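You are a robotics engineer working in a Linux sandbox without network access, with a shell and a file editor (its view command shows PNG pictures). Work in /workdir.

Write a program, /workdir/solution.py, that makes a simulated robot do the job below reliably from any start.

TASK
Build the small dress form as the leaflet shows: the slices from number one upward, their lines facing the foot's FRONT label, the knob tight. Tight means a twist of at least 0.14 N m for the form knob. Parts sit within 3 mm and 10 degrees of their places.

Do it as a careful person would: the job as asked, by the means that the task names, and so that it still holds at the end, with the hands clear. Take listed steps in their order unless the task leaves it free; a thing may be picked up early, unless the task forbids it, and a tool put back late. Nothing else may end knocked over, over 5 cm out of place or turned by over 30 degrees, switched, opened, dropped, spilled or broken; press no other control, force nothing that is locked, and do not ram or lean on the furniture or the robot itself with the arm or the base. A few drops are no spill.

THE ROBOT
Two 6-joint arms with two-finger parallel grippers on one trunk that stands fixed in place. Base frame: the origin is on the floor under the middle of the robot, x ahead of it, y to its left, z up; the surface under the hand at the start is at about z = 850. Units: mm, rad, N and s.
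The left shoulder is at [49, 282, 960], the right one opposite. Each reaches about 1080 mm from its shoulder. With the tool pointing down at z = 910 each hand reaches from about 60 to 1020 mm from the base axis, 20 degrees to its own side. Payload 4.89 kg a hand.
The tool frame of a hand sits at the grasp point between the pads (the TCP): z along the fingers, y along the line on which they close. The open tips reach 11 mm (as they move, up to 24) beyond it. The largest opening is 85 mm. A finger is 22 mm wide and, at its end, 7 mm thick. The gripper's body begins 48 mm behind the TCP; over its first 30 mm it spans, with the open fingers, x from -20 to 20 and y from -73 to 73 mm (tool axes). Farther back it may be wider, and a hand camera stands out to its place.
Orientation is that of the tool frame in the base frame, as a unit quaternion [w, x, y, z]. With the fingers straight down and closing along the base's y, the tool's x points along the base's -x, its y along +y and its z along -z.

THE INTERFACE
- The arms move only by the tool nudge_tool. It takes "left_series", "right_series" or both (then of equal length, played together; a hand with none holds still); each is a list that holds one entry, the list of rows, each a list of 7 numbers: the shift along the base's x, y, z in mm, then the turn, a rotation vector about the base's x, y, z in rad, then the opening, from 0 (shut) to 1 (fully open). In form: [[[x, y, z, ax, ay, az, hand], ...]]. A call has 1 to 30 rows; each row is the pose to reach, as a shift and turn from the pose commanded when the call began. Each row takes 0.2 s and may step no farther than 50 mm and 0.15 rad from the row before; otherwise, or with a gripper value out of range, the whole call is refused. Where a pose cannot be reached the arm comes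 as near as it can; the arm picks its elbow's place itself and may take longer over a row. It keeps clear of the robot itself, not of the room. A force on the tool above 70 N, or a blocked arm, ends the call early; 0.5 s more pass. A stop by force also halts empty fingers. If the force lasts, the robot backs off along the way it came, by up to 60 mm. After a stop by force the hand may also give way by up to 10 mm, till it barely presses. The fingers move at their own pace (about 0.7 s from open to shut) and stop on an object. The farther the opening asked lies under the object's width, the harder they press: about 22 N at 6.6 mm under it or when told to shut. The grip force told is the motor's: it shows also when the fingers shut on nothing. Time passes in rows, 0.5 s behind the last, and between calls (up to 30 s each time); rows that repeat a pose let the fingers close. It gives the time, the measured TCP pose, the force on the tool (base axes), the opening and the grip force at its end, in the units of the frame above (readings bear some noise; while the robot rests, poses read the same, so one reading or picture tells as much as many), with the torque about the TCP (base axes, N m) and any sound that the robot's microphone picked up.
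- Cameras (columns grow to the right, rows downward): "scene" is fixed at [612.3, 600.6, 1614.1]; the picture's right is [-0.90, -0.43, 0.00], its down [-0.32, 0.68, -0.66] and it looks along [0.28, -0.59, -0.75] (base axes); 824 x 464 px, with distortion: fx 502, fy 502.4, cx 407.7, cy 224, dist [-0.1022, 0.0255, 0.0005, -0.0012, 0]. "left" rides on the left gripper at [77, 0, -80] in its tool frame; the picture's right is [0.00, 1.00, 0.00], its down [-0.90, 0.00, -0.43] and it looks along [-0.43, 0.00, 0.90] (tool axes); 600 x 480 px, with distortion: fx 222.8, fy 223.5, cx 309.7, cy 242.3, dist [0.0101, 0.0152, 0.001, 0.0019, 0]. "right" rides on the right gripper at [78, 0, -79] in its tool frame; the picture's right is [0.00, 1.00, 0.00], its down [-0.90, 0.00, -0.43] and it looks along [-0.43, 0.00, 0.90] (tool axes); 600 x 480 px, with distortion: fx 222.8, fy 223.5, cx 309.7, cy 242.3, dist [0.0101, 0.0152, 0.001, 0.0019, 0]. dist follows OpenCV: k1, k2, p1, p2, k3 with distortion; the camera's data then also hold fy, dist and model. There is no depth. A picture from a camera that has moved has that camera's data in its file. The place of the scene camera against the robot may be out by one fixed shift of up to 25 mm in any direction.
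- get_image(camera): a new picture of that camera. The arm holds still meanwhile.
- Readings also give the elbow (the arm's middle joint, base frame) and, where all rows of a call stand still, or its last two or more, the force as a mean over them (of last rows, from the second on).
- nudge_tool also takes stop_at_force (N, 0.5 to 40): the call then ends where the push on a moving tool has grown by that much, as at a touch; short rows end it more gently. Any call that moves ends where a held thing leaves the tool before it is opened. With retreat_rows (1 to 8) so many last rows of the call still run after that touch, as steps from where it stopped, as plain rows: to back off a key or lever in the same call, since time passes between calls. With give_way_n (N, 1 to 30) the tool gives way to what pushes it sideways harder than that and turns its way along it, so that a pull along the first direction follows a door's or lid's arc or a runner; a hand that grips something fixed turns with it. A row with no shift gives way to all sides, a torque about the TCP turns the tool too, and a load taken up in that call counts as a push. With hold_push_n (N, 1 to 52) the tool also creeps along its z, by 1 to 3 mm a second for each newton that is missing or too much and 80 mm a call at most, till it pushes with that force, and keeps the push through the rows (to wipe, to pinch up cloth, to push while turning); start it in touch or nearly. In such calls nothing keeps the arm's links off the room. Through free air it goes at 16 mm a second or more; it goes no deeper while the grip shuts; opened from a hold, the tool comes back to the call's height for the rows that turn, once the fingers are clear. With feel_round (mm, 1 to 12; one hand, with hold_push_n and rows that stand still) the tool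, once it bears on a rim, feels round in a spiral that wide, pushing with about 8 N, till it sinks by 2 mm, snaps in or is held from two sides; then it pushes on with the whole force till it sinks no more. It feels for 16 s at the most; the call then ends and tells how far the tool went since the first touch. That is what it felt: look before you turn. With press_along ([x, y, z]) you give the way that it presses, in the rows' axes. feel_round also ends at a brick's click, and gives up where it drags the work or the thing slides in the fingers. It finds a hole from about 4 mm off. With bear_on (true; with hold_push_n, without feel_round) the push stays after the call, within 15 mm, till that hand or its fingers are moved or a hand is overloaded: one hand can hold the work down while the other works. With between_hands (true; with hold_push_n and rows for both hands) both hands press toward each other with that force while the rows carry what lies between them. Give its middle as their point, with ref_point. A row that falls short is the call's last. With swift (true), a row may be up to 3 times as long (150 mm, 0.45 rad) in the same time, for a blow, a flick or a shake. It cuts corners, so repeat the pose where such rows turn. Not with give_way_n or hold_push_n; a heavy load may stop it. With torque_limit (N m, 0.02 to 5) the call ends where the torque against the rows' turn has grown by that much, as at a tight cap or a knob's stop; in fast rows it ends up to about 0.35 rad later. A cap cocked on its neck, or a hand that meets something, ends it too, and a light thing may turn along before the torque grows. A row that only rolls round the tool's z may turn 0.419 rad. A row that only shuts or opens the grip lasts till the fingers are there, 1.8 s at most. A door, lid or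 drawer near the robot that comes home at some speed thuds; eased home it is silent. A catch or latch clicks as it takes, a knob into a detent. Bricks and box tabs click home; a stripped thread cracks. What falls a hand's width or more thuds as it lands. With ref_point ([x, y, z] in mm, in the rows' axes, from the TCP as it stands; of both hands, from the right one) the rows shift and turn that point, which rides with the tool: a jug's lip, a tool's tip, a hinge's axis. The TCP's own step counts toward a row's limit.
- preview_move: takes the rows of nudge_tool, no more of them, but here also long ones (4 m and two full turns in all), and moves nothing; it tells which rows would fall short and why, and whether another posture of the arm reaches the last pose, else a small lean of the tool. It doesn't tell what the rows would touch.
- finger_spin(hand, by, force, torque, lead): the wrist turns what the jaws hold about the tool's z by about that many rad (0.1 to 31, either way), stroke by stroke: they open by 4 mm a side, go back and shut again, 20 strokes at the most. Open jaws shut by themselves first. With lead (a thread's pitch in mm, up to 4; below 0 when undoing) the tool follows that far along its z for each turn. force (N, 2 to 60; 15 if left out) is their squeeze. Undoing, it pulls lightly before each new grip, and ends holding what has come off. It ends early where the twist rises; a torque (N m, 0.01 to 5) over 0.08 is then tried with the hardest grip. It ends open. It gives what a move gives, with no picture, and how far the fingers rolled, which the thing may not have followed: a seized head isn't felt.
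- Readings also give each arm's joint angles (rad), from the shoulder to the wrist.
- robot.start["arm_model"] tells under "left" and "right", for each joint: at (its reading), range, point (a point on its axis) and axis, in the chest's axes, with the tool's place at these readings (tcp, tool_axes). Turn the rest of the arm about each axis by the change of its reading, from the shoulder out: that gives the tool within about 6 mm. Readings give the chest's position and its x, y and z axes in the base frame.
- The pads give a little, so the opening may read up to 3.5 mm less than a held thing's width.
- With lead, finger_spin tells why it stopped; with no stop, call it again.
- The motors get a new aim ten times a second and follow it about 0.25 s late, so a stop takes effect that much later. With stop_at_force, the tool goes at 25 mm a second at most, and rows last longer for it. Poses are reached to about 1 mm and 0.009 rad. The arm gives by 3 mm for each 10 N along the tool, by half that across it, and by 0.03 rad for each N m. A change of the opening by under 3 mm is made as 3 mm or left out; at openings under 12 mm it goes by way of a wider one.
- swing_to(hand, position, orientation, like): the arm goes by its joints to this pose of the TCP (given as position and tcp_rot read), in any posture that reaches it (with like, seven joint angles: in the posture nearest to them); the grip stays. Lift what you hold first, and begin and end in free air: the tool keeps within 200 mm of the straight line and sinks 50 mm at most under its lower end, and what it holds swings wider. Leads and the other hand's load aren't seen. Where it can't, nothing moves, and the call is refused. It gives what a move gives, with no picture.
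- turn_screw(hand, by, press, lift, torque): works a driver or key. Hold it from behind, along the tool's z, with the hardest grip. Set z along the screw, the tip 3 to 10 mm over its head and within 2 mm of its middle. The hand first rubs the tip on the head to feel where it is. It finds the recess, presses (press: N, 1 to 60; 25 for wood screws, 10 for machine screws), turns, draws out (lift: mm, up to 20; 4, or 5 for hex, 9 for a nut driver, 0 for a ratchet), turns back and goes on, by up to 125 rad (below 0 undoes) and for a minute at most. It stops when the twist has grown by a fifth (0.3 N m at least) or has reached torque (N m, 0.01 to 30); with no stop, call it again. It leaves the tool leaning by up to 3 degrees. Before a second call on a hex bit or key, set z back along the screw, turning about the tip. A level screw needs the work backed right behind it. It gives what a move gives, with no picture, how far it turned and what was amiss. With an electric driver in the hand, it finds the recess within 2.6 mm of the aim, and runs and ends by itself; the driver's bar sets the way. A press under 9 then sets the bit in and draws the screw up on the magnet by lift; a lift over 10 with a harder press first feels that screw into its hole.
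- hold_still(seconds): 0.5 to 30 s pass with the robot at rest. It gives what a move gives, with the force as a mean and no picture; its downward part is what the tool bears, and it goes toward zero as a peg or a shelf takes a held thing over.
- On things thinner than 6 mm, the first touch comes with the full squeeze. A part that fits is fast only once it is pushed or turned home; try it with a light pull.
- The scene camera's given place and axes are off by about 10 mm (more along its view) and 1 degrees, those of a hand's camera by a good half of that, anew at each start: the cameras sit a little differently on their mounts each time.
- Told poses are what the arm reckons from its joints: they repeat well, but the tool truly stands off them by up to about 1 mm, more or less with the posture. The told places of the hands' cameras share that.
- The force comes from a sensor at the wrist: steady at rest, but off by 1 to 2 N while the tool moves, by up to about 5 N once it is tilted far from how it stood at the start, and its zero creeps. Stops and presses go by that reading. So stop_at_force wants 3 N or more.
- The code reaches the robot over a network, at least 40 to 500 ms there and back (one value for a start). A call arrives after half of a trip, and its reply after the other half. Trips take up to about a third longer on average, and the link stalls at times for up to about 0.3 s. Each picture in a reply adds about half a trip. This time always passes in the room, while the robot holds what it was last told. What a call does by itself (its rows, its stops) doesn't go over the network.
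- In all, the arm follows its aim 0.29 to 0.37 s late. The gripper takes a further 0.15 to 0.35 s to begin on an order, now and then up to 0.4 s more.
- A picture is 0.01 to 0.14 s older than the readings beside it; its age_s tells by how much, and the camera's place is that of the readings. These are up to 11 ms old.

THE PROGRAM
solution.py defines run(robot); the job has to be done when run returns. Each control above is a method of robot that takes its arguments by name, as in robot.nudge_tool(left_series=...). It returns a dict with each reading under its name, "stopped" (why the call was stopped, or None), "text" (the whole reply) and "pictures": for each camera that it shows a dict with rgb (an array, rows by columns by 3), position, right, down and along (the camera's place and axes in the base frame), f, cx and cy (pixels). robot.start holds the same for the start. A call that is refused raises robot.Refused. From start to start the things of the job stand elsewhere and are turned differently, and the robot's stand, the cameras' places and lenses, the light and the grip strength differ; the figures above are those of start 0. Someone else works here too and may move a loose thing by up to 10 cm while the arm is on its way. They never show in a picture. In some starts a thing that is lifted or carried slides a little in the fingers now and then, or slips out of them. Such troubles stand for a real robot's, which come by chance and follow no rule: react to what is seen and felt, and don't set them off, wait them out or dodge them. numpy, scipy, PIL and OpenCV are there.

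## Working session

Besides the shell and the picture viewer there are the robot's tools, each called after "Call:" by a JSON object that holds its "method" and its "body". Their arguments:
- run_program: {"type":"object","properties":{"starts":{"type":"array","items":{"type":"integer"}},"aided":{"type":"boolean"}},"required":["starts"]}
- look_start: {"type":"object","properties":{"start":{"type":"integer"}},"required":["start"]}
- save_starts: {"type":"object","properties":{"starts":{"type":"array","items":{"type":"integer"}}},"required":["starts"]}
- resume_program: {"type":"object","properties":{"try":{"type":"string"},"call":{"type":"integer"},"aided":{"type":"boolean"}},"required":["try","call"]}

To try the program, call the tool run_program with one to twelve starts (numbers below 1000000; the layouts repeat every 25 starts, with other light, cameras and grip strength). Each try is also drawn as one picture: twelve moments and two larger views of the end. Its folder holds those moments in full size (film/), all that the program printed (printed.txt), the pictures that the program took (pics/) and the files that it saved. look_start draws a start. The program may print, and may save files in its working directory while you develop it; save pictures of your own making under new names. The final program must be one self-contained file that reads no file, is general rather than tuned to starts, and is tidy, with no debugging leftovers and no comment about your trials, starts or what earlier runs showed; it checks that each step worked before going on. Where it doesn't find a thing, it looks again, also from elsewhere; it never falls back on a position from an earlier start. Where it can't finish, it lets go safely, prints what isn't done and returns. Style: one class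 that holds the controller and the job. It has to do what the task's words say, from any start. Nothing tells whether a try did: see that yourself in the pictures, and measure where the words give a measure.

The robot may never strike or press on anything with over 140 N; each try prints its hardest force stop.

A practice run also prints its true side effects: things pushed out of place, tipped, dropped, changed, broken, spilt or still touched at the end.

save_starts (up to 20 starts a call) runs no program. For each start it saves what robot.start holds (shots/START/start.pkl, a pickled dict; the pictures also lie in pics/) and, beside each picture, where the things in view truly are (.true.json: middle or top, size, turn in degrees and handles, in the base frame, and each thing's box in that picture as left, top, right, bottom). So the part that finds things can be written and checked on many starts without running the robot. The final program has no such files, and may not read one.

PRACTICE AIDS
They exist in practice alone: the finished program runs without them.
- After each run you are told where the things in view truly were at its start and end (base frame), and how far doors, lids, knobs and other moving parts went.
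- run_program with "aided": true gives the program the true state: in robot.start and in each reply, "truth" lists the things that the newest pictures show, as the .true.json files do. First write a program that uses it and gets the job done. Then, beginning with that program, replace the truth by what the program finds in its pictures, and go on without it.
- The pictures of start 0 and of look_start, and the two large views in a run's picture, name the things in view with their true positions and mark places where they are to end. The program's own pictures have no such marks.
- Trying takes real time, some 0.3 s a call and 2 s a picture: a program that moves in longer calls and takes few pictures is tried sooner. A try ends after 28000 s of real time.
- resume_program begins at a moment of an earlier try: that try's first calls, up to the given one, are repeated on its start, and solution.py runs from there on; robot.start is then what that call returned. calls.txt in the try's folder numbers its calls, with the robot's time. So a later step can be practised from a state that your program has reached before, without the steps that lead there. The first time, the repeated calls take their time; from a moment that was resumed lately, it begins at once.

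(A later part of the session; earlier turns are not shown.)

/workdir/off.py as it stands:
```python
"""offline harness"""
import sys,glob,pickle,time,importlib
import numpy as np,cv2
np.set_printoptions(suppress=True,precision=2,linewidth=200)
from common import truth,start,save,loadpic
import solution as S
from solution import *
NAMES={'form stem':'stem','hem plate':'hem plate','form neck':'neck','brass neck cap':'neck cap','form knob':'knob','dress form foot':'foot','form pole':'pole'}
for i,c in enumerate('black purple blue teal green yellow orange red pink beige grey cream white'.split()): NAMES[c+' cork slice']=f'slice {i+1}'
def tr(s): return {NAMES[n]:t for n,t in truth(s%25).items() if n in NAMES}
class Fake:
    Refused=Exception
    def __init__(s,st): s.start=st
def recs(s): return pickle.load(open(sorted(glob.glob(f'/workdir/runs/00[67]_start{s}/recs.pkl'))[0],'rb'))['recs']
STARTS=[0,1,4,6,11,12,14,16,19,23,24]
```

```bash
cd /workdir && sed -n 1,350p src/b_class.py
```

```text
class DressForm:
    """Controls both arms and does the job. Whatever goes wrong raises a RuntimeError."""

    def __init__(self, robot):
        self.robot, self.reading = robot, robot.start
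        self.correction = {hand: np.eye(4) for hand in SIDE}    # the true camera in the told camera's frame
        self.offset = {hand: np.zeros(3) for hand in SIDE}      # brings the two arms' reckonings together
        self.mount = {hand: np.linalg.inv(self.measured(hand)) @ self.told_camera(robot.start['pictures'][hand])
                      for hand in SIDE}
        self.shoulder = {hand: np.add(robot.start['arm_model'][hand]['point'][0], robot.start['chest position'])
                         for hand in SIDE}
        self.aim = {hand: self.measured(hand) for hand in SIDE}
        self.opening = {hand: 85.0 for hand in SIDE}
        self.grip = {hand: None for hand in SIDE}
        self.board = pose_of((800, 0, LEVEL))
        self.things, self.built = {}, []                        # poses by name; names of what is on the foot
        self.fixtures, self.obstacles = np.zeros((0, 3)), np.zeros((0, 3))

    # Moving

    def measured(self, hand):
        w, x, y, z = self.reading[hand + '_tcp_rot']
        return pose_of(self.reading[hand + '_position'] + self.offset[hand], Rotation.from_quat([x, y, z, w]).as_matrix())

    def play(self, hand, poses, **guards):
        """Takes a hand through these poses in one call; tells whether it stopped short."""
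        start = self.aim[hand]
        rows = [[*(pose[:3, 3] - start[:3, 3]), *turn_vector(pose[:3, :3] @ start[:3, :3].T), self.opening[hand] / 85]
                for pose in poses]
        self.reading = self.robot.nudge_tool(**{hand + '_series': [np.round(rows, 4).tolist()]}, **guards)
        short = bool(self.reading['stopped']) or 'out of reach' in self.reading['text']
        self.aim[hand] = self.measured(hand) if short else poses[-1]
        if self.grip[hand] and 'the held thing' in (self.reading['stopped'] or ''):
            self.lose(hand)
        return short

    def move(self, hand, goal, step=40.0, **guards):
        """A straight move; tells whether it stopped short."""
        poses = between(self.aim[hand], goal, step) + [goal] * 2
        return any(self.play(hand, poses[first:first + 30], **guards) for first in range(0, len(poses), 30))

    def rise(self, hand, by, **guards):
        return self.move(hand, shifted(self.aim[hand], by * UP), **guards)

    def open_to(self, hand, width):
        self.opening[hand] = min(width, 85.0)
        self.play(hand, [self.aim[hand]] * 3)

    def travel(self, hand, goal):
        """Takes a hand to a pose by a free way, the other hand having gone aside."""
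        if distance(self.aim[OTHER[hand]], self.rest(OTHER[hand])) > 30 and not self.grip[OTHER[hand]]:
            self.go(OTHER[hand], self.rest(OTHER[hand]))
        self.go(hand, goal)

    def go(self, hand, goal):
        for pose in self.route(hand, goal):
            if self.move(hand, pose):
                raise RuntimeError(f'the {hand} arm was held up')
            error = self.measured(hand) @ np.linalg.inv(pose)
            self.aim[hand] = pose_of(pose[:3, 3] + 0.3 * (self.measured(hand) - pose)[:3, 3],
                                     turn(0.3 * turn_vector(error[:3, :3])) @ pose[:3, :3])

    def rest(self, hand):
        return pose_of((450, 400 * SIDE[hand], TABLE + 300), pointing(180, 0))

    # Keeping clear

    def note(self, poses):
        """Takes in new poses of things (None for one that is gone) and what they stand in the way of."""
        self.things = {name: pose for name, pose in {**self.things, **poses}.items() if pose is not None}
        self.obstacles = np.vstack([self.fixtures] + [apply(pose, CLOUDS[name]) for name, pose in self.things.items()])

    def ground(self, points):
        """The height to keep above: the board, the table round it, and unknown things farther out."""
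        x, y, _ = ((points - self.board[:3, 3]) @ self.board[:3, :3]).T
        table = np.where((np.abs(x) > BOARD[0] + 2) | (np.abs(y) > BOARD[1] + 2), TABLE, LEVEL)
        return table + np.maximum(np.clip(4 * (x - BOARD[0] - 115), 0, 400), np.clip(np.abs(y) - BOARD[1] - 60, 0, 150))

    def links(self, hand, tool, roll=2.95):
        """Points along the wrist and the forearm for a tool pose, or None if it is out of reach."""
        axis, side, shoulder = tool[:3, 2], SIDE[hand], self.shoulder[hand]
        wrist = tool[:3, 3] - 242 * axis
        x, y, _ = wrist - shoulder
        if np.hypot(x, y) < 250 or axis[2] > -0.15:
            return None
        heading = np.arctan2(y, x) + side * np.arcsin(134 / np.hypot(x, y))
        ahead, across = np.array([np.cos(heading), np.sin(heading), 0]), np.array([-np.sin(heading), np.cos(heading), 0])
        normal = np.cross(axis, across)
        normal /= np.linalg.norm(normal)
        knuckle = wrist - 100 * normal
        end = knuckle + side * 127 * across
        out, up = (end - shoulder) @ ahead, (end - shoulder)[2]
        span = np.hypot(out, up)
        if not 200 < span < 809 or -tool[:3, 0] @ normal < np.cos(roll):
            return None
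        slope = np.arctan2(up, out) - np.arccos((392 ** 2 + span ** 2 - 425 ** 2) / (2 * 392 * span))
        forearm = np.cos(slope) * ahead + np.sin(slope) * UP
        joints = [wrist + 50 * axis, wrist - 20 * axis, knuckle, end, end - 100 * forearm, end - 200 * forearm]
        return np.vstack([joints, (np.array(joints[1:]) + joints[:-1]) / 2])

    def clearance(self, hand, tool, width, grip=None):
        """How far the arm, the hand and what it holds stay from everything; below 0 if out of reach."""
        links = self.links(hand, tool)
        if links is None:
            return -1.0
        boxes = hand_boxes(width)
        rim = apply(tool, corners(boxes))
        tall = self.obstacles[self.obstacles[:, 2] > links[:, 2].min() - 80]
        gaps = [box_gap((self.obstacles - tool[:3, 3]) @ tool[:3, :3], boxes), (rim[:, 2] - self.ground(rim)).min(),
                cdist(links, tall).min(initial=100) - 55, (links[:, 2] - self.ground(links)).min() - 55]
        if grip:
            pose, points = tool @ np.linalg.inv(grip.pose), CLOUDS[grip.name]
            box = np.array([[points.min(0), points.max(0)]])
            rim = apply(pose, corners(box))
            gaps += [box_gap((self.obstacles - pose[:3, 3]) @ pose[:3, :3], box), (rim[:, 2] - self.ground(rim)).min()]
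        return min(gaps)

    def gap(self, hand, tool):
        """The clearance of a hand as it is now, were it at this pose."""
        grip = self.grip[hand]
        return self.clearance(hand, tool, grip.width if grip else max(self.opening[hand], self.reading[hand + '_width']), grip)

    def free_way(self, hand, poses):
        """Whether straight moves through these poses keep clear; near its ends a way may pass closer."""
        ends = [(max(self.gap(hand, pose), 0) - 2, pose) for pose in (poses[0], poses[-1])]
        steps = [pose for start, end in zip(poses, poses[1:]) for pose in between(start, end, 14, 0.08)]
        return all(self.gap(hand, pose) > np.clip(min(gap + 0.15 * distance(pose, end) for gap, end in ends), -0.5, 18)
                   for pose in steps[::4] + steps)

    def route(self, hand, goal):
        """Poses by which a hand gets to a goal: straight, by way of a greater height, or by a detour."""
        start = self.aim[hand]
        for height in max(start[2, 3], goal[2, 3]) + np.array([-1000, 0, 50, 110]):
            way = [shifted(pose, (height - pose[2, 3]) * UP) for pose in (start, goal) if height - pose[2, 3] > 5]
            if self.free_way(hand, [start, *way, goal]):
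                return way + [goal]
        chance, trees = np.random.default_rng(0), ([[start]], [[goal]])
        for count in range(2000):
            near = trees[count % 2][chance.integers(len(trees[count % 2]))][-1]
            pose = pose_of(near[:3, 3] + chance.normal((-40, 20 * SIDE[hand], 20), 70),
                           turn(chance.normal(0, (0.15, 0.15, 0.8))) @ near[:3, :3])
            if count % 5 == 0:
                pose = near @ pose_of(-chance.uniform(50, 250) * UP)
            off_table = self.grip[hand] and count < 700 and pose[0, 3] < self.board[0, 3] - BOARD[0] - 20
            if off_table or pose[2, 3] < LEVEL + HOVER + 20 or pose[2, 2] > -0.45 or self.gap(hand, pose) < 25:
                continue
            ways = []
            for tree in trees:
                nearest = sorted(tree, key=lambda way: distance(way[-1], pose) - 60 * np.sum(way[-1][:3, :3] * pose[:3, :3]))
                ways += [way + [pose] for way in islice((way for way in nearest[:3] if self.free_way(hand, [way[-1], pose])), 1)]
                tree += [way for way in ways[-1:] if way[0] is tree[0][0]]
            if len(ways) == 2:
                left, way = ways[0] + ways[1][-2::-1], []
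                while len(left) > 1:
                    left = left[next(i for i in range(len(left) - 1, 0, -1) if i == 1 or self.free_way(hand, [left[0], left[i]])):]
                    way.append(left[0])
                return way
        raise RuntimeError(f'the {hand} hand finds no free way')

    # Seeing

    @staticmethod
    def told_camera(picture):
        u, _, v = np.linalg.svd(np.column_stack([picture['right'], picture['down'], picture['along']]))
        return pose_of(picture['position'], u @ v)

    def placed(self, view):
        told = shifted(view.told, self.offset[view.hand])
        view.camera, view.tool = told @ self.correction[view.hand], told @ np.linalg.inv(self.mount[view.hand])
        return view

    def view_of(self, hand, picture, width):
        """A picture with its camera's true place and a mask of what the hand itself doesn't hide."""
        view = self.placed(SimpleNamespace(
            hand=hand, told=self.told_camera(picture), focal=np.array([picture['f'], picture['fy']]),
            centre=np.array([picture['cx'], picture['cy']]) - 0.5, dist=np.array(picture['dist'], float),
            image=cv2.GaussianBlur(picture['rgb'].astype(np.float32), (0, 0), 0.7)))
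        view.free = np.zeros(view.image.shape[:2], np.uint8)
        view.free[4:-4, 4:-4] = 1
        for box in hand_boxes(width)[:7]:
            hide(view, apply(view.tool, corners(box[None])))
        view.white = board_colour(view)
        return view

    def look(self, hand):
        picture = self.robot.get_image(camera=hand)['pictures'][hand]
        return self.view_of(hand, picture, self.grip[hand].width if self.grip[hand] else self.reading[hand + '_width'])

    def look_from(self, hand, eye, heading, lean):
        """A view with the camera at this place, as a list that is empty if the hand can't get there."""
        rotation = pointing(heading, lean)
        goal = pose_of(eye - rotation @ self.mount[hand][:3, 3], rotation)
        if self.clearance(hand, goal, 85) < 20:
            return []
        if self.opening[hand] < 85:
            self.open_to(hand, 85)
        self.travel(hand, goal)
        return [self.look(hand)]

    def look_round(self, point, away=200, count=3):
        """Views of a point from different sides."""
        hand = 'left' if point[1] > self.board[1, 3] else 'right'
        views, eyes = [], []
        for lean, heading in product((50, 0, 25), (90, 180, 45, 270, 135, 225)):
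            rotation = pointing(-SIDE[hand] * heading, lean)
            eye = point - away * rotation @ self.mount[hand][:3, 2]
            if len(views) < count and all(np.linalg.norm(eye - other) > 0.45 * away for other in eyes):
                views += self.look_from(hand, eye, -SIDE[hand] * heading, lean)
                eyes = [view.camera[:3, 3] for view in views]
        return views

    def sweep(self, plan):
        """Views of the board from both hands; the plan gives x, y and z from its middle, heading and lean."""
        return [view for hand, side in SIDE.items() for x, y, z, heading, lean in plan
                for view in self.look_from(hand, apply(self.board, (x, side * y, z)), -side * heading, lean)]

    def calibrate(self, marks):
        """Finds how each camera truly sits on its hand, and how the two arms' reckonings differ,
        from slots that were seen from several places."""
        middles = {mark.name: np.median([m.place for m in marks if m.name == mark.name], axis=0) for mark in marks}
        marks = [mark for mark in marks if np.linalg.norm(mark.place - middles[mark.name]) < 25]
        if min(sum(mark.view.hand == hand for mark in marks) for hand in SIDE) < 12:
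            raise RuntimeError('too few parts are in sight')
        by_view = {}
        for mark in marks:
            by_view.setdefault(id(mark.view), []).append(mark)
        guess = np.concatenate([np.zeros(14), *middles.values()])
        spread = np.r_[np.tile([6, 6, 6, 0.015, 0.015, 0.015], 2), 2, 2, np.full(3 * len(middles), 40)]

        def misses(values):
            self.correction = {hand: pose_of(v[:3], turn(v[3:])) for hand, v in zip(SIDE, values[:12].reshape(2, 6))}
            self.offset = {hand: side * np.append(values[12:14], 0) / 2 for hand, side in SIDE.items()}
            places = dict(zip(middles, values[14:].reshape(-1, 3)))
            errors = [0.3 * (values - guess) / spread,
                      [2 * (place[2] - PARTS[name][3] - LEVEL) for name, place in places.items() if name.startswith('slice')]]
            for group in by_view.values():
                view = self.placed(group[0].view)
                errors.append((project(view, [places[m.name] for m in group]) - [m.pixel for m in group]).ravel())
            return np.concatenate(errors)

        values = guess
        for scale in (3.0, 0.4):
            values = least_squares(misses, values, loss='cauchy', f_scale=scale, x_scale=spread, max_nfev=25).x
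        misses(values)
        self.aim = {hand: shifted(aim, self.offset[hand]) for hand, aim in self.aim.items()}

    def survey(self):
        """Finds the board and the parts, and calibrates the cameras on them."""
        views = self.sweep([(-100, 200, 340, 180, -12)])
        self.board = find_board(views, self.board[:3, 3])
        views += self.sweep(SURVEY)
        seen = [(view, view.camera, find_slotted(view)) for view in views]
        self.calibrate([mark for view, _, sightings in seen for mark in slot_marks(view, sightings)])
        sightings = [(score, name, self.placed(view).camera @ np.linalg.inv(camera) @ pose)
                     for view, camera, found in seen for score, name, pose in found]
        self.board = find_board([self.placed(view) for view in views], self.board[:3, 3])
        self.take_stock(sightings, views)
        self.note_fixtures()

    def take_stock(self, sightings, views):
        """Notes afresh where all loose things are."""
        loose = [name for name in SHAPES if name not in self.built and not (name == 'foot' and self.built)]
        self.note({**dict.fromkeys(loose), **settle([sighting for sighting in sightings if sighting[1] in loose], views)})
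        for name in [name for name in loose if name not in self.things]:
            self.recognise(name, views)

    def note_fixtures(self):
        """Notes the board's edges and the two rests under the pole as things to keep clear of."""
        edge = np.arange(-BOARD[1], BOARD[1], 6)
        fixtures = [apply(self.board, np.column_stack([0 * edge + x, edge, 0 * edge])) for x in (-BOARD[0], BOARD[0])]
        if 'pole' in self.things and lowest('pole', self.things['pole']) > LEVEL + 6:
            rests = [np.vstack([rectangle(20, 6, z - 5), rectangle(20, 6, z + 5)]) for z in (54, 210)]
            fixtures.append(apply(self.things['pole'], filled(rests)) - 10 * UP)
        self.fixtures = np.vstack(fixtures)
        self.note({})

    def recognise(self, name, views):
        """Looks for one thing in these views, where no other thing lies; tells whether it is there."""
        if name == 'pole':
            score, _, pose = max(find_pole(views, self.board[:3, 3]), key=lambda sighting: sighting[0])
            self.note({name: pose if score > 0.47 else None})
            return name in self.things
        sightings = [sighting for view in views for find in (find_slotted, find_by_colour)
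                     for sighting in find(view, name)]
        others = [middle_of(other, pose) for other, pose in self.things.items() if other not in (name, 'pole')]
        sightings = [sighting for sighting in sightings
                     if all(np.linalg.norm((middle_of(name, sighting[2]) - other)[:2]) > 20 for other in others)]
        self.note({name: settle(sightings, views).get(name)})
        return name in self.things

    def find(self, name):
        """Looks for a thing where it last was, then all over the table."""
        last = self.things.get(name)
        if last is not None and self.recognise(name, self.look_round(middle_of(name, last), 240)):
            return
        if not self.recognise(name, self.sweep(SEARCH)):
            raise RuntimeError(f'the {name} is nowhere to be seen')
        self.recognise(name, self.look_round(middle_of(name, self.things[name])))

    # Planning

    def seat(self, name):
        """Where a part belongs on the foot."""
        if name in STACK:
            height = sum(PARTS[part][3] for part in STACK[:STACK.index(name) + 1])
        else:
            height = (POLE_LENGTH - STUD + PARTS[name][3] if name == 'knob' else 0) - SOCKET_DEPTH
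        return self.things['foot'] @ pose_of(height * UP)

    def hover(self, name, seat):
        """The pose above its seat from which a part is lowered."""
        return shifted(seat, (SOCKET_DEPTH + 12 if name == 'pole' else self.seat('pole')[2, 3] + POLE_LENGTH + 6 - lowest(name, seat)) * UP)

    def room(self, hand, grip, pose, heights=(0, 12, 28, HOVER)):
        """The least clearance of an open hand that comes down on a part at this pose."""
        least = 30.0
        for height in heights:
            least = min(least, self.clearance(hand, shifted(pose @ grip.pose, height * UP), grip.opening))
            if least < 1:
                break
        return least

    def fittings(self, name, pose):
        """Every hand, grip and seat by which a part that lies so can be put on the form, the best first."""
        seats = [self.seat(name)] + [self.seat(name) @ HALF_TURN] * (not name.startswith('slice'))
        ways = []
        for hand, grip, seat in product(SIDE, grips_for(name, pose), seats):
            toward = (seat @ grip.pose)[:3, 2]
            heading = np.degrees(np.arctan2(toward[1], toward[0])) * -SIDE[hand]
            if name == 'knob':
                seat, cost = seat @ flat_pose((0, 0, 0), np.radians(KNOB_HEADING - heading)), abs(grip.lean + 42) / 5
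                fits = hand == 'right' and grip.lean < -30 and (seat @ grip.pose)[2, 2] < -0.6
            elif name == 'pole':
                fits, cost = True, 0
            else:
                fits, cost = toward[2] < -0.3 and (seat @ grip.pose)[2, 0] > 0.7 and 0 < heading < 135, abs(grip.lean - 55) / 5 + abs(heading - 75) / 30
            top = self.hover(name, seat) @ grip.pose
            if fits and all(self.links(hand, tool, 2.8) is not None for tool in (top, backed(top))):
                room = min(self.room(hand, grip, seat, (0, (top - seat @ grip.pose)[2, 3])), 8)
                if room > 1.5:
                    ways.append(SimpleNamespace(hand=hand, grip=grip, goal=seat, cost=cost - room / 2, final=True))
        return ways

    def effort(self, way, pose):
        """How awkward it is to take a part at this pose in some way; infinite if there is no room for it."""
        tool, side = pose @ way.grip.pose, SIDE[way.hand]
        across = max(0, -side * (tool[1, 3] - self.board[1, 3]))
        if way.final and across > 160 or self.links(way.hand, tool, 2.8) is None:
            return np.inf
```

```bash
cd /workdir && sed -n 350,700p src/b_class.py; cat src/z_dev.py; cat mk.sh
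```

```text
            return np.inf
        room = self.room(way.hand, way.grip, pose)
        strain = across / 30 + 2 * max(0, side * tool[1, 2]) - tool[1, 1]
        return way.cost + way.grip.cost - min(room, 6) / 2 + strain if room > 1.5 else np.inf

    def easiest(self, ways, pose):
        efforts = np.array([self.effort(way, pose) for way in ways])
        return [ways[i] for i in efforts.argsort() if efforts[i] < np.inf]

    def staging(self, name):
        """A way to bring a part to a free spot from which it can go on the form, or None."""
        pose = self.things[name]
        takes = self.easiest([SimpleNamespace(hand=hand, grip=grip, cost=abs(grip.lean - 20) / 20, final=False)
                              for hand, grip in product(SIDE, grips_for(name, pose))], pose)[:60]
        onward = sorted(self.fittings(name, np.eye(4)), key=lambda way: way.cost + way.grip.cost) if takes else []
        onward = [way for way in onward if way.grip.cost < onward[0].grip.cost + 1]
        self.note({name: None})
        found = next((SimpleNamespace(**vars(way), goal=goal) for goal in self.spots(name, pose)
                      if any(self.effort(way, goal) < np.inf for way in onward)
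                      for way in takes if self.effort(way, goal) < np.inf), None)
        self.note({name: pose})
        return found

    def plan(self, name):
        """The next way to handle something so that this part gets on the form: the part itself, straight
        there or by way of a free spot, or else a neighbour that is in the way."""
        pose = self.things[name]
        if name in REVERSIBLE and pose[:3, 2] @ (1, -0.5 * np.sign(pose[1, 3] - self.board[1, 3]), -2) > 0:
            self.note({name: (pose := pose @ pose_of(-PARTS[name][3] * UP, turn((np.pi, 0, 0))))})
        for way in self.easiest(self.fittings(name, pose), pose):
            return way
        gaps = {other: cdist(apply(pose, CLOUDS[name]), apply(place, CLOUDS[other])).min()
                for other, place in self.things.items() if other not in ('foot', 'pole', *self.built)}
        for other in sorted(gaps, key=gaps.get):
            if gaps[other] < 30 and (way := self.staging(other)):
                return way
        raise RuntimeError(f'the {name} lies where no hand can take it')

    def spots(self, name, pose):
        """Free places on the board for a part, upright; those near it and near the robot first."""
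        length, _, _, height = PARTS[name][:4]
        places = [apply(self.board, (x, y, height)) for x in range(-75, 76, 30) for y in range(-360, 361, 40)]
        near = self.obstacles[self.obstacles[:, 2] > LEVEL + 2, :2]
        places = [place for place in places if cdist([place[:2]], near).min() > length + 14]
        places.sort(key=lambda place: np.linalg.norm(place - pose[:3, 3]) + 2 * place[0])
        return [flat_pose(place, yaw_of(self.things['foot']) + np.radians(swing))
                for swings in ((0,), (30, -30, 60, -60, 90), (120, -120, 180)) for place in places for swing in swings]

    # Handling

    def lose(self, hand):
        grip, self.grip[hand] = self.grip[hand], None
        self.open_to(hand, grip.opening)
        raise RuntimeError(f'the {grip.name} slipped out of the fingers')

    def pick(self, hand, grip):
        """Takes a part and lifts it; tells whether it was still where it was thought to be."""
        name = grip.name
        self.opening[hand] = grip.opening
        self.travel(hand, shifted(self.things[name] @ grip.pose, HOVER * UP))
        view = self.look(hand)
        pose, share = fit(SHAPES[name], self.things[name], [view], (3, 3, 0.05, 0.005, 0.005, 0.05), (6, 4, 3, 2, 1.5))
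        if share < 0.45 or distance(pose, self.things[name]) > 6 or facing(name, pose, [view]) < 0:
            return False
        self.note({name: pose})
        self.move(hand, shifted(pose @ grip.pose, 25 * UP))
        if self.move(hand, pose @ grip.pose, stop_at_force=6):
            if self.aim[hand][2, 3] > (pose @ grip.pose)[2, 3] + 2.5:
                raise RuntimeError(f'the fingers met something beside the {name}')
            self.rise(hand, 1.5)
        self.open_to(hand, 0)
        if not grip.width - 5.5 < self.reading[hand + '_width'] < grip.width + 3:
            self.open_to(hand, grip.opening)
            raise RuntimeError(f'the fingers missed the {name}')
        held = np.linalg.inv(self.measured(hand)) @ pose
        held[1, 3] = np.linalg.inv(grip.pose)[1, 3]
        self.grip[hand] = SimpleNamespace(**{**vars(grip), 'pose': np.linalg.inv(held), 'source': pose})
        self.note({name: None})
        self.rise(hand, HOVER)
        return True

    def check_load(self, hand, views):
        """Measures how the held part sits in the fingers; it may have slid or tipped in them."""
        grip, view = self.grip[hand], next(view for view in views if view.hand == hand)
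        if self.reading[hand + '_width'] < grip.width / 2:
            self.lose(hand)
        shape, guess = SHAPES[grip.name], view.tool @ np.linalg.inv(grip.pose)
        pose, share = fit(shape, guess, views, (0.2, 0.2, 0.2, 0.004, 0.004, 0.02))
        for pitches, play, enough in (([0], 0.004, 0.85), ((-0.4, -0.2, 0.2, 0.4), 0.1, 0.6)):
            if share < enough:
                starts = [scan(shape, [guess @ pose_of(-sink * UP, turn(pitch * grip.pose[:3, 1]))], view, 25)
                          for sink, pitch in product((0, 5), pitches)]
                fits = [fit(shape, start, views, (3, 3, 3, play, play, 0.04)) for start in starts]
                pose, share = best_of([(pose, share + 0.06)] + fits)
        if share < 0.5:
            raise RuntimeError(f'the {grip.name} has shifted in the fingers')
        grip.pose = np.linalg.inv(pose) @ view.tool
        return pose

    def let_go(self, hand, pose):
        """Opens the fingers on a part that now rests at this pose, and draws the hand back."""
        grip, self.grip[hand] = self.grip[hand], None
        self.open_to(hand, grip.opening)
        self.note({grip.name: pose})
        self.rise(hand, 4)
        self.move(hand, self.aim[hand] @ pose_of((0, 0, -60)))

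    def set_down(self, hand, goal):
        """Puts the held part down on the board."""
        grip = self.grip[hand]
        self.travel(hand, shifted(goal @ grip.pose, HOVER * UP))
        self.check_load(hand, [self.look(hand)])
        self.move(hand, shifted(goal @ grip.pose, 12 * UP))
        self.move(hand, shifted(goal @ grip.pose, -2 * UP), step=2, stop_at_force=4)
        self.grip[hand] = None
        self.open_to(hand, grip.opening)
        self.note({grip.name: goal})
        self.rise(hand, HOVER)

    def fetch(self, name):
        """Gets a part into a hand in such a way that it can go on the form; gives that way."""
        for _ in range(6):
            if name not in self.things:
                self.find(name)
                continue
            way = self.plan(name)
            if not self.pick(way.hand, way.grip):
                self.find(way.grip.name)
            elif way.final:
                return way
            else:
                self.set_down(way.hand, way.goal)
        raise RuntimeError(f'the {name} could not be taken')

    # Building

    def insert_pole(self, way):
        """Stands the pole in the socket, steered by both hands' cameras."""
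        hand, grip = way.hand, self.grip[way.hand]
        half = np.linalg.inv(self.seat('pole')) @ way.goal
        self.travel(hand, shifted(self.hover('pole', way.goal) @ grip.pose, 5 * UP))
        rotation = pointing(-SIDE[OTHER[hand]] * 90, 70)
        eye = self.things['foot'][:3, 3] + 30 * UP - 220 * rotation @ self.mount[OTHER[hand]][:3, 2]
        self.opening[OTHER[hand]] = 85
        self.go(OTHER[hand], pose_of(eye - rotation @ self.mount[OTHER[hand]][:3, 3], rotation))
        for feel in FEELS:
            views = [self.look(hand), self.look(OTHER[hand])]
            pole = self.check_load(hand, views)
            for view in views:
                hide(view, apply(pole, CLOUDS['pole']))
            foot, share = fit(SHAPES['foot'], self.things['foot'], views, (3, 3, 0.01, 0.001, 0.001, 0.01))
            if share < 0.35:
                raise RuntimeError('the foot has moved')
            self.note({'foot': flat_pose(foot[:3, 3], yaw_of(foot))})
            seat = self.seat('pole') @ half
            entry = self.hover('pole', seat) @ pose_of((*feel, 0)) @ grip.pose
            self.move(hand, entry)
            if not self.rise(hand, -20, step=3, stop_at_force=5):
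                self.lower(hand, seat)
                return self.let_go(hand, seat)
            self.move(hand, entry)
        raise RuntimeError('the pole would not go into the socket')

    def lower(self, hand, seat):
        """Lowers the held part along the pole's axis till it bears on its seat."""
        goal = seat @ self.grip[hand].pose
        if self.aim[hand][2, 3] > goal[2, 3] + 6:
            self.move(hand, shifted(goal, 5 * UP), stop_at_force=12)
        self.move(hand, shifted(goal, -4 * UP), step=1.5, stop_at_force=5)

    def check_pole(self, views):
        """Measures where the top of the pole is; the pole has some play in its socket."""
        upright, last = self.seat('pole'), self.built[-1]
        height = self.seat(last)[2, 3] - upright[2, 3]
        shape = pole_shape(max(height, 120))
        if height > 190:
            shape = [own + [points + height * UP for points in part] for own, part in zip(shape, SHAPES[last])]
        guesses = [upright @ pose_of(rotation=turn((x, y, 0))) for x, y in product((-0.012, 0, 0.012), repeat=2)]
        pose, share = best_of(fit(shape, guess, views, (0.5, 0.5, 0.01, 0.01, 0.01, 0.02), (3, 2, 1.5, 1.5)) for guess in guesses)
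        if share < 0.35:
            raise RuntimeError('the form has moved')
        self.note({'pole': pose})
        return apply(pose, (POLE_LENGTH - 8) * UP)

    def sight_top(self, hand, hover):
        """Looks at the top of the pole and at the held part from two sides, ending before the pose
        from which the part is lowered. Gives that pose, put right over the pole's top."""
        front, views = backed(hover @ self.grip[hand].pose), []
        asides = [swung(front, hover[:3, 3], SIDE[hand] * angle) for angle in (1.1, -1.1, 0.8, -0.8, 0.55, -0.55, 0.35, -0.35)]
        for tool in [*islice((tool for tool in asides if self.gap(hand, tool) > 10 and self.free_way(hand, [tool, front])), 1), front]:
            self.travel(hand, tool)
            views.append(self.look(hand))
            hide(views[-1], apply(self.check_load(hand, views[-1:]), CLOUDS[self.grip[hand].name]))
        return shifted(hover, np.append((self.check_pole(views) - hover[:3, 3])[:2], 0))

    def thread(self, way):
        """Puts the held part over the pole and lowers it to its seat."""
        hand, grip, name, seat = way.hand, self.grip[way.hand], way.grip.name, way.goal
        for feel in FEELS:
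            entry = self.sight_top(hand, self.hover(name, seat)) @ pose_of((*feel, 0)) @ grip.pose
            self.move(hand, backed(entry, PARTS[name][0] + 12))
            if not self.move(hand, entry, stop_at_force=4):
                if not self.rise(hand, -23, step=3, stop_at_force=5):
                    break
                self.move(hand, entry)
            self.move(hand, backed(self.aim[hand]))
        else:
            raise RuntimeError(f'the {name} would not go over the pole')
        self.lower(hand, seat)
        self.let_go(hand, seat)
        if not self.is_seated(name, [self.look(hand)]):
            raise RuntimeError(f'the {name} is not on its seat')

    def is_seated(self, name, views):
        """Whether the views show this part, and not the one before it, on top of what is built."""
        before = self.built[-1] if len(self.built) > 1 else 'foot'
        for view in views:
            hide(view, apply(self.things['pole'], np.vstack(pole_shape(self.seat(name)[2, 3] - self.seat('pole')[2, 3])[0])))
        return likeness(name, self.seat(name), views) > max(likeness(before, self.things[before], views), 0.2)

    def start_knob(self, way):
        """Sets the knob on the stud, over which it sinks a little once it is well centred."""
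        hand, grip, hover = way.hand, self.grip[way.hand], self.hover('knob', way.goal)
        for _ in range(3):
            views = []
            for angle in (-STROKE, 0):
                self.travel(hand, swung(shifted(hover, 3 * UP) @ grip.pose, hover[:3, 3], angle))
                views.append(self.look(hand))
                hide(views[-1], apply(self.check_load(hand, views[-1:]), CLOUDS['knob']))
            top, error = self.check_pole(views), np.zeros(3)
            spots = top + np.array(sorted(product(np.arange(-3, 3.1, 0.5), np.arange(-3, 3.1, 0.5), [0]), key=np.linalg.norm))
            for _ in range(12):
                self.move(hand, shifted(hover, (spots[0] - error - hover[:3, 3]) * LEVELLY - 3 * UP) @ grip.pose)
                self.rise(hand, -10, step=1, stop_at_force=4)
                knob = self.measured(hand) @ np.linalg.inv(grip.pose)
                if knob[2, 3] < hover[2, 3] - 8.5:
                    return
                error += 0.5 * (knob[:3, 3] - spots[0])
                spots = spots[np.linalg.norm((spots - knob[:3, 3]) * LEVELLY, axis=1) > 0.9]
                self.rise(hand, 3)
        raise RuntimeError('the knob would not go onto the stud')

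    def steady(self, hand):
        """Presses shut fingers on the foot's plate, so that the form can't turn with the knob.
        Gives the pose to which the hand can draw back."""
        tip = pose_of(self.things['foot'][:3, 3] + (0, SIDE[hand] * 39, 9 - SOCKET_DEPTH), pointing(-SIDE[hand] * 90, 55))
        tool = tip @ pose_of(-finger_reach(0) * UP)
        clear = shifted(backed(tool, 50), 25 * UP)
        self.opening[hand] = 0
        self.go(hand, clear)
        self.move(hand, shifted(tool, 8 * UP))
        if not self.rise(hand, -16, step=1, stop_at_force=5):
            raise RuntimeError('the fingers missed the foot')
        self.rise(hand, -3)
        return clear

    def screw_down(self, hand, seat):
        """Turns the knob stroke by stroke; tells whether its twist stopped two strokes running."""
        grip, self.grip[hand] = self.grip[hand], None
        tool, axis, stops = seat @ grip.pose, seat[:3, 3], 0
        height = self.aim[hand][2, 3] - tool[2, 3]
        for _ in range(45):
            start, self.opening[hand] = shifted(tool, height * UP), 0
            stopped = self.play(hand, [swung(start, axis, -angle) for angle in np.linspace(0, STROKE, 30)], torque_limit=TWIST)
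            stops, held = (stops + 1) * stopped, self.reading[hand + '_width'] > grip.width - 5
            self.open_to(hand, grip.opening)
            if stops == 2 or not held:
                return held
            height = max(height - PITCH * STROKE / (2 * np.pi), -1)
            angles = np.linspace(yaw_of(start @ np.linalg.inv(self.aim[hand])), 0, 14)
            self.play(hand, [swung(shifted(tool, height * UP), axis, -angle) for angle in [*angles, 0]])
        return False

    def tighten(self, way):
        """Screws the knob onto the stud while the other hand holds the foot."""
        hand = way.hand
        self.start_knob(way)
        clear = self.steady(OTHER[hand])
        tight = self.screw_down(hand, way.goal)
        knob, share = fit(SHAPES['knob'], way.goal, [self.look(hand)], (1, 1, 3, 0.004, 0.004, 0.01), (6, 4, 3, 2, 1.5))
        self.move(hand, self.aim[hand] @ pose_of((0, 0, -60)))
        self.rise(OTHER[hand], 10)
        self.move(OTHER[hand], clear)
        if share < 0.4 or not tight or knob[2, 3] > way.goal[2, 3] + 2.5:
            raise RuntimeError('the knob is not tight on its seat')
        self.note({'knob': way.goal})

    def add(self, name):
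        {'pole': self.insert_pole, 'knob': self.tighten}.get(name, self.thread)(self.fetch(name))
        self.built.append(name)

    def free_hands(self):
        """Puts back what the hands hold and lifts them from the table."""
        for hand in SIDE:
            if self.grip[hand]:
                self.set_down(hand, self.grip[hand].source)
            elif self.aim[hand][2, 3] < LEVEL + HOVER:
                self.rise(hand, HOVER, stop_at_force=6)

    def recover(self, name):
        """After a mishap with this part: frees the hands and looks again where everything is."""
        self.free_hands()
        if name in STACK:
            self.note({name: None})
            if self.is_seated(name, self.look_round(self.seat(name)[:3, 3], count=2)):
                self.note({name: self.seat(name)})
                self.built.append(name)
                return
        views = self.sweep(SURVEY + SEARCH[:1])
        for view, part in product(views, self.built):
            hide(view, apply(self.things[part], CLOUDS[part]))
        self.take_stock([sighting for view in views for sighting in find_slotted(view)], views)

    def attempt(self, step, *arguments):
        """Runs a step; tells whether it went through."""
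        try:
            step(*arguments)
        except (RuntimeError, self.robot.Refused) as mishap:
            print(mishap)
            return False
        return True

    def build(self):
        mishaps = 0 if any(self.attempt(self.survey) for _ in range(2)) else TRIES
        while len(self.built) < len(ORDER) and mishaps < TRIES:
            name = ORDER[len(self.built)]
            if not self.attempt(self.add, name):
                self.attempt(self.recover, name)
            mishaps = 0 if name in self.built else mishaps + 1
        self.attempt(self.free_hands)
        for hand in SIDE:
            self.attempt(self.go, hand, self.rest(hand))
        missing = ORDER[len(self.built):]
        print('not done: ' + ', '.join(missing) if missing else 'the dress form is built')


def run(robot):
    DressForm(robot).build()


# ---- development only ----
import sys, pickle, time, traceback, base64, zlib
np.set_printoptions(suppress=True, precision=1, linewidth=250)
LOG = open('log.txt', 'w'); CROPS = []; CALLS = [0]
def log(*a): print(*a, file=LOG, flush=True)
class Proxy:
    def __init__(s, r): s.r = r; s.start = r.start; s.Refused = r.Refused
    def __getattr__(s, n):
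        def call(**k):
            r = getattr(s.r, n)(**k); CALLS[0] += 1
            if n == 'get_image': log(f'  #{CALLS[0]} pic', k['camera']); return r
            f = sys._getframe(1); who = []
            while f and len(who) < 3:
                if f.f_code.co_name not in ('play', 'move', '<genexpr>', 'wrapped', '_l', '_p'): who.append(f.f_code.co_name)
                f = f.f_back
            extra = ' | '.join(l for l in r['text'].split('\n') if l and not l.startswith(('left_', 'right_', 'time_s', 'chest', 'hardest', 'stops so')) and 'joints allow' not in l)
            for h in SIDE:
                if h + '_series' in k or n != 'nudge_tool':
                    log(f'  #{CALLS[0]} {r["time_s"]:.0f}s', '<'.join(who), h[0], np.array(r[h + '_position']), 'F', np.array(r.get(h + '_mean force', r[h + '_force'])), 'T', np.round(r[h + '_ft_torque'], 2).tolist(), 'w', r[h + '_width'], extra[:260])
            return r
        return call
_fit = fit
def crop(shape, pose, views, label):
    for v in views:
        px = contour(v, shape, pose)[1]; ok = sample(v.free, px) > 0; q = px[ok] if ok.any() else px
        c = (q.min(0) + q.max(0)) / 2; z = min(5, 200 / (np.ptp(q, axis=0).max() + 20))
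        M = np.array([[z, 0, 100 - z * c[0]], [0, z, 100 - z * c[1]]])
        im = cv2.warpAffine(v.image, M, (200, 200), flags=cv2.INTER_CUBIC).clip(0, 255).astype(np.uint8)
        for p in q: im[tuple(np.clip((M @ [*p, 1]).round().astype(int), 0, 199)[::-1])] = (0, 255, 0)
        cv2.putText(im, f'{CALLS[0]} {label}', (2, 12), 0, 0.45, (255, 0, 0), 1); CROPS.append(im)
FITS = []
def fit(shape, pose, views, *a, **k):
    out = _fit(shape, pose, views, *a, **k); who = sys._getframe(1).f_code.co_name
    FITS.append((out, shape, views)); del FITS[:-40]
    if who in ('pick', 'insert_pole', 'tighten'):
        log(f'    fit {who} {out[1]:.2f} at', out[0][:3, 3], 'moved', out[0][:3, 3] - pose[:3, 3]); crop(shape, out[0], views, f'{who[-4:]} {out[1]:.2f}')
    return out
def _told(who, pose):
    for out, shape, views in FITS:
        if out[0] is pose: crop(shape, pose, views, f'{who} {out[1]:.2f}'); return round(float(out[1]), 2)
_load, _pole, _like = DressForm.check_load, DressForm.check_pole, likeness
def _l(s, hand, views):
    guess = next(v for v in views if v.hand == hand).tool @ np.linalg.inv(s.grip[hand].pose)
    try: p = _load(s, hand, views)
    except RuntimeError:
        if s.grip[hand]: crop(SHAPES[s.grip[hand].name], guess, views, 'LOAD?')
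        raise
    log('    load', _told('load', p), p[:3, 3], 'moved', (p - guess)[:3, 3], 'turn', np.degrees(turn_vector(p[:3, :3] @ guess[:3, :3].T))); return p
def _p(s, views):
    t = _pole(s, views); log('    top', _told('top', s.things['pole']), t, 'off', (t - s.things['foot'][:3, 3])[:2]); return t
def likeness(name, pose, views):
    r = _like(name, pose, views); log(f'    like {name} {r:.2f}', FITS[-1][0][0][:3, 3]); return r
DressForm.check_load, DressForm.check_pole = _l, _p
def _wrap(name, after=None):
    inner = getattr(DressForm, name)
    def wrapped(self, *a, **k):
        if name in ('add', 'recover'):
            pickle.dump({k: v for k, v in vars(self).items() if k not in ('robot', 'reading', 'obstacles')}, open(f'state_{CALLS[0]}.pkl', 'wb'))
        if name != 'plan': log(f'== {name}', *[x for x in a if isinstance(x, str)], f'#{CALLS[0]} real {time.time() - T0:.0f}s')
        try: out = inner(self, *a, **k)
        except RuntimeError as e:
            if not hasattr(e, 'told'): e.told = 1; log('!! TROUBLE', e, f'#{CALLS[0]}')
            raise
        if after: after(self, out, *a)
        return out
    setattr(DressForm, name, wrapped)
def _show(n, p): return f'{n} {middle_of(n, p)} yaw {np.degrees(yaw_of(p)):.0f} tilt {np.degrees(tilt_of(p)):.0f}'
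_wrap('steady'); _wrap('add'); _wrap('recover', lambda s, o, n: log('  stock', *['\n   ' + _show(n, p) for n, p in s.things.items() if n not in s.built])); _wrap('find', lambda s, o, n: log('  found', _show(n, s.things[n]) if n in s.things else None))
_wrap('survey', lambda s, o: log('board', s.board[:3, 3], 'offset', s.offset, *['\n   ' + _show(n, p) for n, p in s.things.items()]))
_wrap('plan', lambda s, w, n: log('  plan', w.grip.name, w.hand, 'lean', w.grip.lean, 'open', w.grip.opening, 'final' if w.final else f'stage {w.goal[:3, 3]}'))
STATE = None
def run(robot):
    global T0
    T0 = time.time(); job = object.__new__(DressForm) if STATE else DressForm(Proxy(robot))
    job.robot, job.reading = Proxy(robot), robot.start
    try:
        if STATE:
            vars(job).update(pickle.loads(zlib.decompress(base64.b64decode(STATE[1])))); CALLS[0] = STATE[0]; job.note({})
            DressForm.survey = lambda s: None
        main(job)
    except Exception:
        log(traceback.format_exc()); print(traceback.format_exc()[-400:])
    finally:
        ims = CROPS + [np.zeros((200, 200, 3), np.uint8)] * (-len(CROPS) % 10)
        if ims: cv2.imwrite('fits.png', np.vstack([np.hstack(ims[i:i + 10]) for i in range(0, len(ims), 10)])[..., ::-1])
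        print('calls', CALLS[0], 'real', round(time.time() - T0), 'built', len(job.built))
def main(job): job.build()
#!/bin/bash
# mk.sh [extra files]: assemble solution.py
cd /workdir; cat src/a_head.py src/b_class.py "$@" > solution.py
```

```bash
cd /workdir && ls runs | tail -20; grep -n "TROUBLE" runs/026_start*/log.txt | cut -c1-160; cat lg.sh mont.py lastfits.py st.py; cat t23.py
```

```text
019_start4
020_start4
021_start0
021_start4
022_start0
023_start0
024_start0
025_start0
026_start101
026_start102
026_start104
026_start106
026_start108
026_start111
026_start112
026_start114
026_start119
026_start121
026_start122
026_start124
runs/026_start101/log.txt:652:!! TROUBLE the fingers missed the neck #471
runs/026_start102/log.txt:334:!! TROUBLE the slice 7 slipped out of the fingers #237
runs/026_start102/log.txt:804:!! TROUBLE the knob is not tight on its seat #605
runs/026_start102/log.txt:861:!! TROUBLE the knob lies where no hand can take it #652
runs/026_start102/log.txt:916:!! TROUBLE the knob lies where no hand can take it #697
runs/026_start102/log.txt:971:!! TROUBLE the knob lies where no hand can take it #742
runs/026_start104/log.txt:140:!! TROUBLE the fingers met something beside the hem plate #98
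runs/026_start104/log.txt:215:!! TROUBLE the fingers met something beside the hem plate #147
runs/026_start104/log.txt:289:!! TROUBLE the fingers met something beside the hem plate #195
runs/026_start104/log.txt:363:!! TROUBLE the fingers met something beside the hem plate #243
runs/026_start106/log.txt:438:!! TROUBLE the slice 11 slipped out of the fingers #311
runs/026_start106/log.txt:667:!! TROUBLE the knob has shifted in the fingers #482
runs/026_start106/log.txt:673:!! TROUBLE the knob has shifted in the fingers #486
runs/026_start106/log.txt:768:!! TROUBLE the right hand finds no free way #568
runs/026_start106/log.txt:771:!! TROUBLE the right hand finds no free way #568
runs/026_start106/log.txt:773:!! TROUBLE the right hand finds no free way #568
runs/026_start106/log.txt:776:!! TROUBLE the right hand finds no free way #568
runs/026_start106/log.txt:778:!! TROUBLE the right hand finds no free way #568
runs/026_start108/log.txt:703:!! TROUBLE the fingers missed the neck cap #511
runs/026_start112/log.txt:610:!! TROUBLE the neck cap slipped out of the fingers #439
runs/026_start112/log.txt:662:!! TROUBLE the neck cap lies where no hand can take it #482
runs/026_start112/log.txt:809:!! TROUBLE the knob is not tight on its seat #605
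runs/026_start112/log.txt:992:!! TROUBLE the knob could not be taken #771
runs/026_start112/log.txt:1036:!! TROUBLE the knob lies where no hand can take it #809
runs/026_start112/log.txt:1080:!! TROUBLE the knob lies where no hand can take it #847
runs/026_start114/log.txt:186:!! TROUBLE the stem would not go over the pole #134
runs/026_start114/log.txt:917:!! TROUBLE the knob is not tight on its seat #687
runs/026_start114/log.txt:1089:!! TROUBLE the knob could not be taken #837
runs/026_start114/log.txt:1160:!! TROUBLE the knob lies where no hand can take it #894
runs/026_start114/log.txt:1323:!! TROUBLE the knob could not be taken #1040
runs/026_start121/log.txt:781:!! TROUBLE the knob is not tight on its seat #590
runs/026_start121/log.txt:827:!! TROUBLE the knob lies where no hand can take it #630
runs/026_start121/log.txt:897:!! TROUBLE the knob lies where no hand can take it #693
runs/026_start121/log.txt:978:!! TROUBLE the knob lies where no hand can take it #764
runs/026_start122/log.txt:466:!! TROUBLE the slice 11 slipped out of the fingers #333
#!/bin/bash
# lg.sh dir from to
awk -v a=$2 -v b=$3 '{ if (match($0,/^  #[0-9]+/)) n=substr($0,4,RLENGTH-3)+0; if (n>=a && n<=b) print }' runs/$1/log.txt | sed -e 's/stopped in row \([0-9]*\) ([a-z]* hand): the force.*/STOP\1/' -e 's/<add<build//; s/<fetch<add//; s/<travel//; s/  */ /g' | grep -v ' pic ' | if [ -z "$4" ]; then sed 's/ T \[[^]]*\]//'; else cat; fi | cut -c1-200
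import sys,glob,cv2,numpy as np
d=sys.argv[1]; pat=sys.argv[2]; a=int(sys.argv[3]); b=int(sys.argv[4]); cols=int(sys.argv[5]) if len(sys.argv)>5 else 3
f=[x for x in sorted(glob.glob(d+'/pics/*.png')) if any(p in x for p in pat.split(',')) and '/000_' not in x][a:b]
ims=[]
for x in f:
    im=cv2.imread(x); im=cv2.resize(im,(600,int(600*im.shape[0]/im.shape[1]))); c=np.zeros((480,600,3),np.uint8); c[:im.shape[0]]=im
    cv2.putText(c,x.split('/')[-1][:-4],(5,20),0,0.6,(0,0,255),2); ims.append(c)
ims+=[ims[0]*0]*(-len(ims)%cols)
cv2.imwrite('/workdir/pics/a.png',np.vstack([np.hstack(ims[i:i+cols]) for i in range(0,len(ims),cols)]))
import sys,cv2,numpy as np
# lastfits.py label dirs... : crops whose index is near the end
rows=[]
for d in sys.argv[1:]:
    d,_,r=d.partition(':'); im=cv2.imread(f'runs/{d}/fits.png'); T=[im[y:y+200,x:x+200] for y in range(0,im.shape[0],200) for x in range(0,2000,200)]; T=[t for t in T if t.any()]
    a,b=[int(x) if x else None for x in r.split(':')] if r else (-8,None); T=T[a:b]; print(d,len(T)); T+=[0*T[0]]*(-len(T)%8)
    rows+=[np.hstack(T[i:i+8]) for i in range(0,len(T),8)]
cv2.imwrite('pics/a.png',np.vstack(rows))
# st.py runs/DIR/state_N.pkl  -> prints a snippet that restores this state
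import sys,zlib,base64,re
n=int(re.findall(r'state_(\d+)',sys.argv[1])[0])
print(f"STATE = ({n}, {base64.b64encode(zlib.compress(open(sys.argv[1],'rb').read()))!r})")
from off import *
run='runs/025_start0'
st=pickle.load(open(run+'/state_755.pkl','rb')); d=object.__new__(DressForm); vars(d).update(st)
F=sorted(glob.glob(run+'/pics/*.png'))
V=[d.view_of('right',loadpic(f),40) for f in F[-11:]]
V=[V[i] for i in (0,1,2,3,7)]
for v in V: print(v.camera[:3,3])
def knob(r,h,ci,cd,cb):
    R=lambda *lv: np.vstack([ring(r-i,r-i,r-i,-z) for i,z in lv])
    return [R((ci,0),(0,cd),(0,h-cb),(cb,h))],[]
res=[]
for r,h,ci,cd,cb in product((13.0,13.3,13.6),(22,23,24,25),(6,7,8),(6,7,8),(0.1,1)):
    p,s=fit(knob(r,h,ci,cd,cb),pose_of((855,-80,1122.5+h)),V,(.5,.5,2,.003,.003,.001),(2,1.5,1.5,1))
    res.append((round(float(s),2),r,h,ci,cd,cb,p[:3,3]))
res.sort(key=lambda r:-r[0])
for r in res[:12]: print(r)
ims=[]
for v in V[1:4]:
    c=project(v,(855,-80,1132)); z=6; M=np.array([[z,0,300-z*c[0]],[0,z,300-z*c[1]]])
    im=cv2.warpAffine(v.image,M,(600,600),flags=cv2.INTER_CUBIC); im=(255*(im.clip(0,255)/255)**.6).astype(np.uint8)
    for p in contour(v,knob(*res[0][1:6]),pose_of(res[0][6]),1.5)[1]: cv2.circle(im,tuple((M@[*p,1]).round().astype(int)),1,(0,255,0),-1)
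    ims.append(im)
save('a',np.hstack(ims))
```

```bash
cd /workdir && cat dry.py; cat src/x2.py; cat kn.py
```

```text
from off import *
from multiprocessing import Pool
import traceback
cv2.setNumThreads(1)
D=pickle.load(open('det.pkl','rb'))
S.fit=lambda shape,pose,*a,**k:(pose,1.0); S.facing=lambda *a:1; S.scan=lambda sh,poses,*a:poses[0]; S.hide=lambda *a:None; S.likeness=lambda n,p,v:p[2,3]
class Dry(DressForm):
    def measured(s,h): return s.aim[h] if hasattr(s,'aim') else DressForm.measured(s,h)
    def play(s,h,poses,**g):
        for p in poses:
            if s.links(h,p) is None: s.log.append(f'REACH {h} {p[:3,3].round()} {p[:3,2]} '+' '.join(f.name for f in traceback.extract_stack()[-7:-3])); break
        s.aim[h]=poses[-1]; s.reading=dict(s.reading,stopped=None); s.reading[h+'_width']=max(s.opening[h],s.w); s.calls+=1; return 'torque_limit' in g or (g.get('stop_at_force')==5 and s.opening[h]==0 and not s.grip[h])
    def route(s,h,g):
        try:
            t=time.time(); w=DressForm.route(s,h,g); t=time.time()-t
            if t>1 or len(w)>4: s.log.append(f'(route {len(w)} {t:.0f}s)')
            return w
        except RuntimeError:
            f=lambda p:f'{p[:3,3].round()} hd{np.degrees(np.arctan2(p[0,1],-p[1,1])):.0f} ln{np.degrees(np.arctan2(p[2,0],-p[2,2])):.0f} c{s.clearance(h,p,s.opening[h],s.grip[h]):.1f}'
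            s.log.append(f'<{s.built[-1:]} {f(s.aim[h])} -> {f(g)}>'); raise
    def look(s,h): return SimpleNamespace(hand=h,tool=s.aim[h])
    def plan(s,n):
        t=time.time(); w=DressForm.plan(s,n); s.w=w.grip.width; t=time.time()-t
        tool=w.goal@w.grip.pose
        s.log.append(f"{w.grip.name.replace('slice ','s')}:{w.hand[0]}{w.grip.lean}"+('n' if w.grip.opening-w.grip.width<10 else '')+('' if w.final else '>')+(f'[{t:.0f}s]' if t>2 else '')); return w
def world(s):
    T=tr(s); c=np.array(T['pole']['centre'],float); F=c+[126,6,0]; W={'foot':flat_pose((F[0],F[1],893),-np.pi/2)}
    R=turn((np.pi/2,0,0)); W['pole']=pose_of(c-132*R[:,2],R)
    for n,t in T.items():
        if n in PARTS and n!='foot': W[n]=flat_pose(np.array(t['centre'])+[0,0,PARTS[n][3]/2],np.radians(t['yaw']))
    rng=np.random.default_rng(s)
    for n,p in (('neck',(140,-120,866)),('neck cap',(140,30,858)),('knob',(53,-170,885))):
        if n not in W: W[n]=flat_pose((F[0]+p[0],F[1]+p[1],p[2]),rng.uniform(0,6))
    if s in D:
        for n in ('neck','neck cap','knob','stem'): W[n]=levelled(n,D[s][0][n])
    if s==11: W['hem plate']=pose_of((686,406,868),turn((0,0,-1.45))@turn((0,-0.22,0)))
    return W,F
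def one(s):
    d=Dry(Fake(start(s))); d.log=[]; d.calls=0; d.w=0; W,F=world(s); t0=time.time()
    try:
        d.board=pose_of((F[0]-35,F[1],859)); d.note(W); d.note_fixtures()
        n=len(d.sweep(SURVEY)); d.log.append(f'views{n}')
        for name in ['pole',*STACK,'knob']: d.add(name)
        [d.go(h,d.rest(h)) for h in SIDE]
        n=len(d.sweep(SEARCH)); d.log.append(f'views{n}')
    except Exception as e: d.log.append('FAIL '+(str(e) if isinstance(e,RuntimeError) else traceback.format_exc())+' @'+' '.join(f.name for f in traceback.extract_tb(e.__traceback__)))
    return f'{s} {time.time()-t0:.0f}s {d.calls}c '+' '.join(x for x in d.log if not (x[0]=='s' and x.endswith('55') and (x[-3]=='l')==(x[1]=='t' or int(x[1:x.index(":")])%2==0)))
if __name__=='__main__':
    for r in Pool(2).imap(one,[int(a) for a in sys.argv[1:]] or range(25)): print(r,flush=True)
_sd = DressForm.screw_down
def screw_down(job, h, seat):
    ok = _sd(job, h, seat)
    if ok:
        start = job.aim[h]; job.open_to(h, 0)
        for k in range(1, 6):
            job.play(h, [swung(start, seat[:3, 3], -0.12 * (k - 1 + s / 4)) for s in (1, 2, 3, 4, 4, 4)])
        job.open_to(h, 42)
    return ok
DressForm.screw_down = screw_down
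import sys,re
for s in sys.argv[1:]:
    L=open(f'runs/{s}/log.txt').read().split('\n')
    i=next((k for k,l in enumerate(L) if l.startswith('== add knob')),None)
    if i is None: continue
    print('---',s); out=[]; 
    for l in L[i:]:
        m=re.match(r'\s+#(\d+) (\d+)s (\S+) ([lr]) \[(.*?)\] F \[(.*?)\] T \[(.*?)\] w ([\d.]+) ?(.*)',l)
        if l.startswith('== recover') and 'all' not in sys.argv: break
        if not m:
            if 'pic' not in l and l.strip() and not l.startswith('=='): print('  ',l.strip()[:110])
            continue
        who=m[3]; p=[float(x) for x in m[5].split()]
        if who.startswith('rise<start_knob') and p[2]<1162 : out.append(f'peck{p}')
        elif who.startswith('rise<steady'): out.append(f'steady z{p[2]} F{m[6].split()[2]}')
        elif who.startswith('screw_down') and float(m[8])<35:
            r=re.search(r'stopped in row (\d+)',m[9]); out.append(('S'+r[1] if r else '.')+(f'[{m[7].split(",")[2]}]' if r or '<screw_down<' not in who else '')+(' '+m[9][-90:] if ('sound' in m[9] or 'crack' in m[9] or 'heard' in m[9]) else '')+(f'w{m[8]}' if float(m[8])<22 else ''))
    print('  ',' '.join(out))
```

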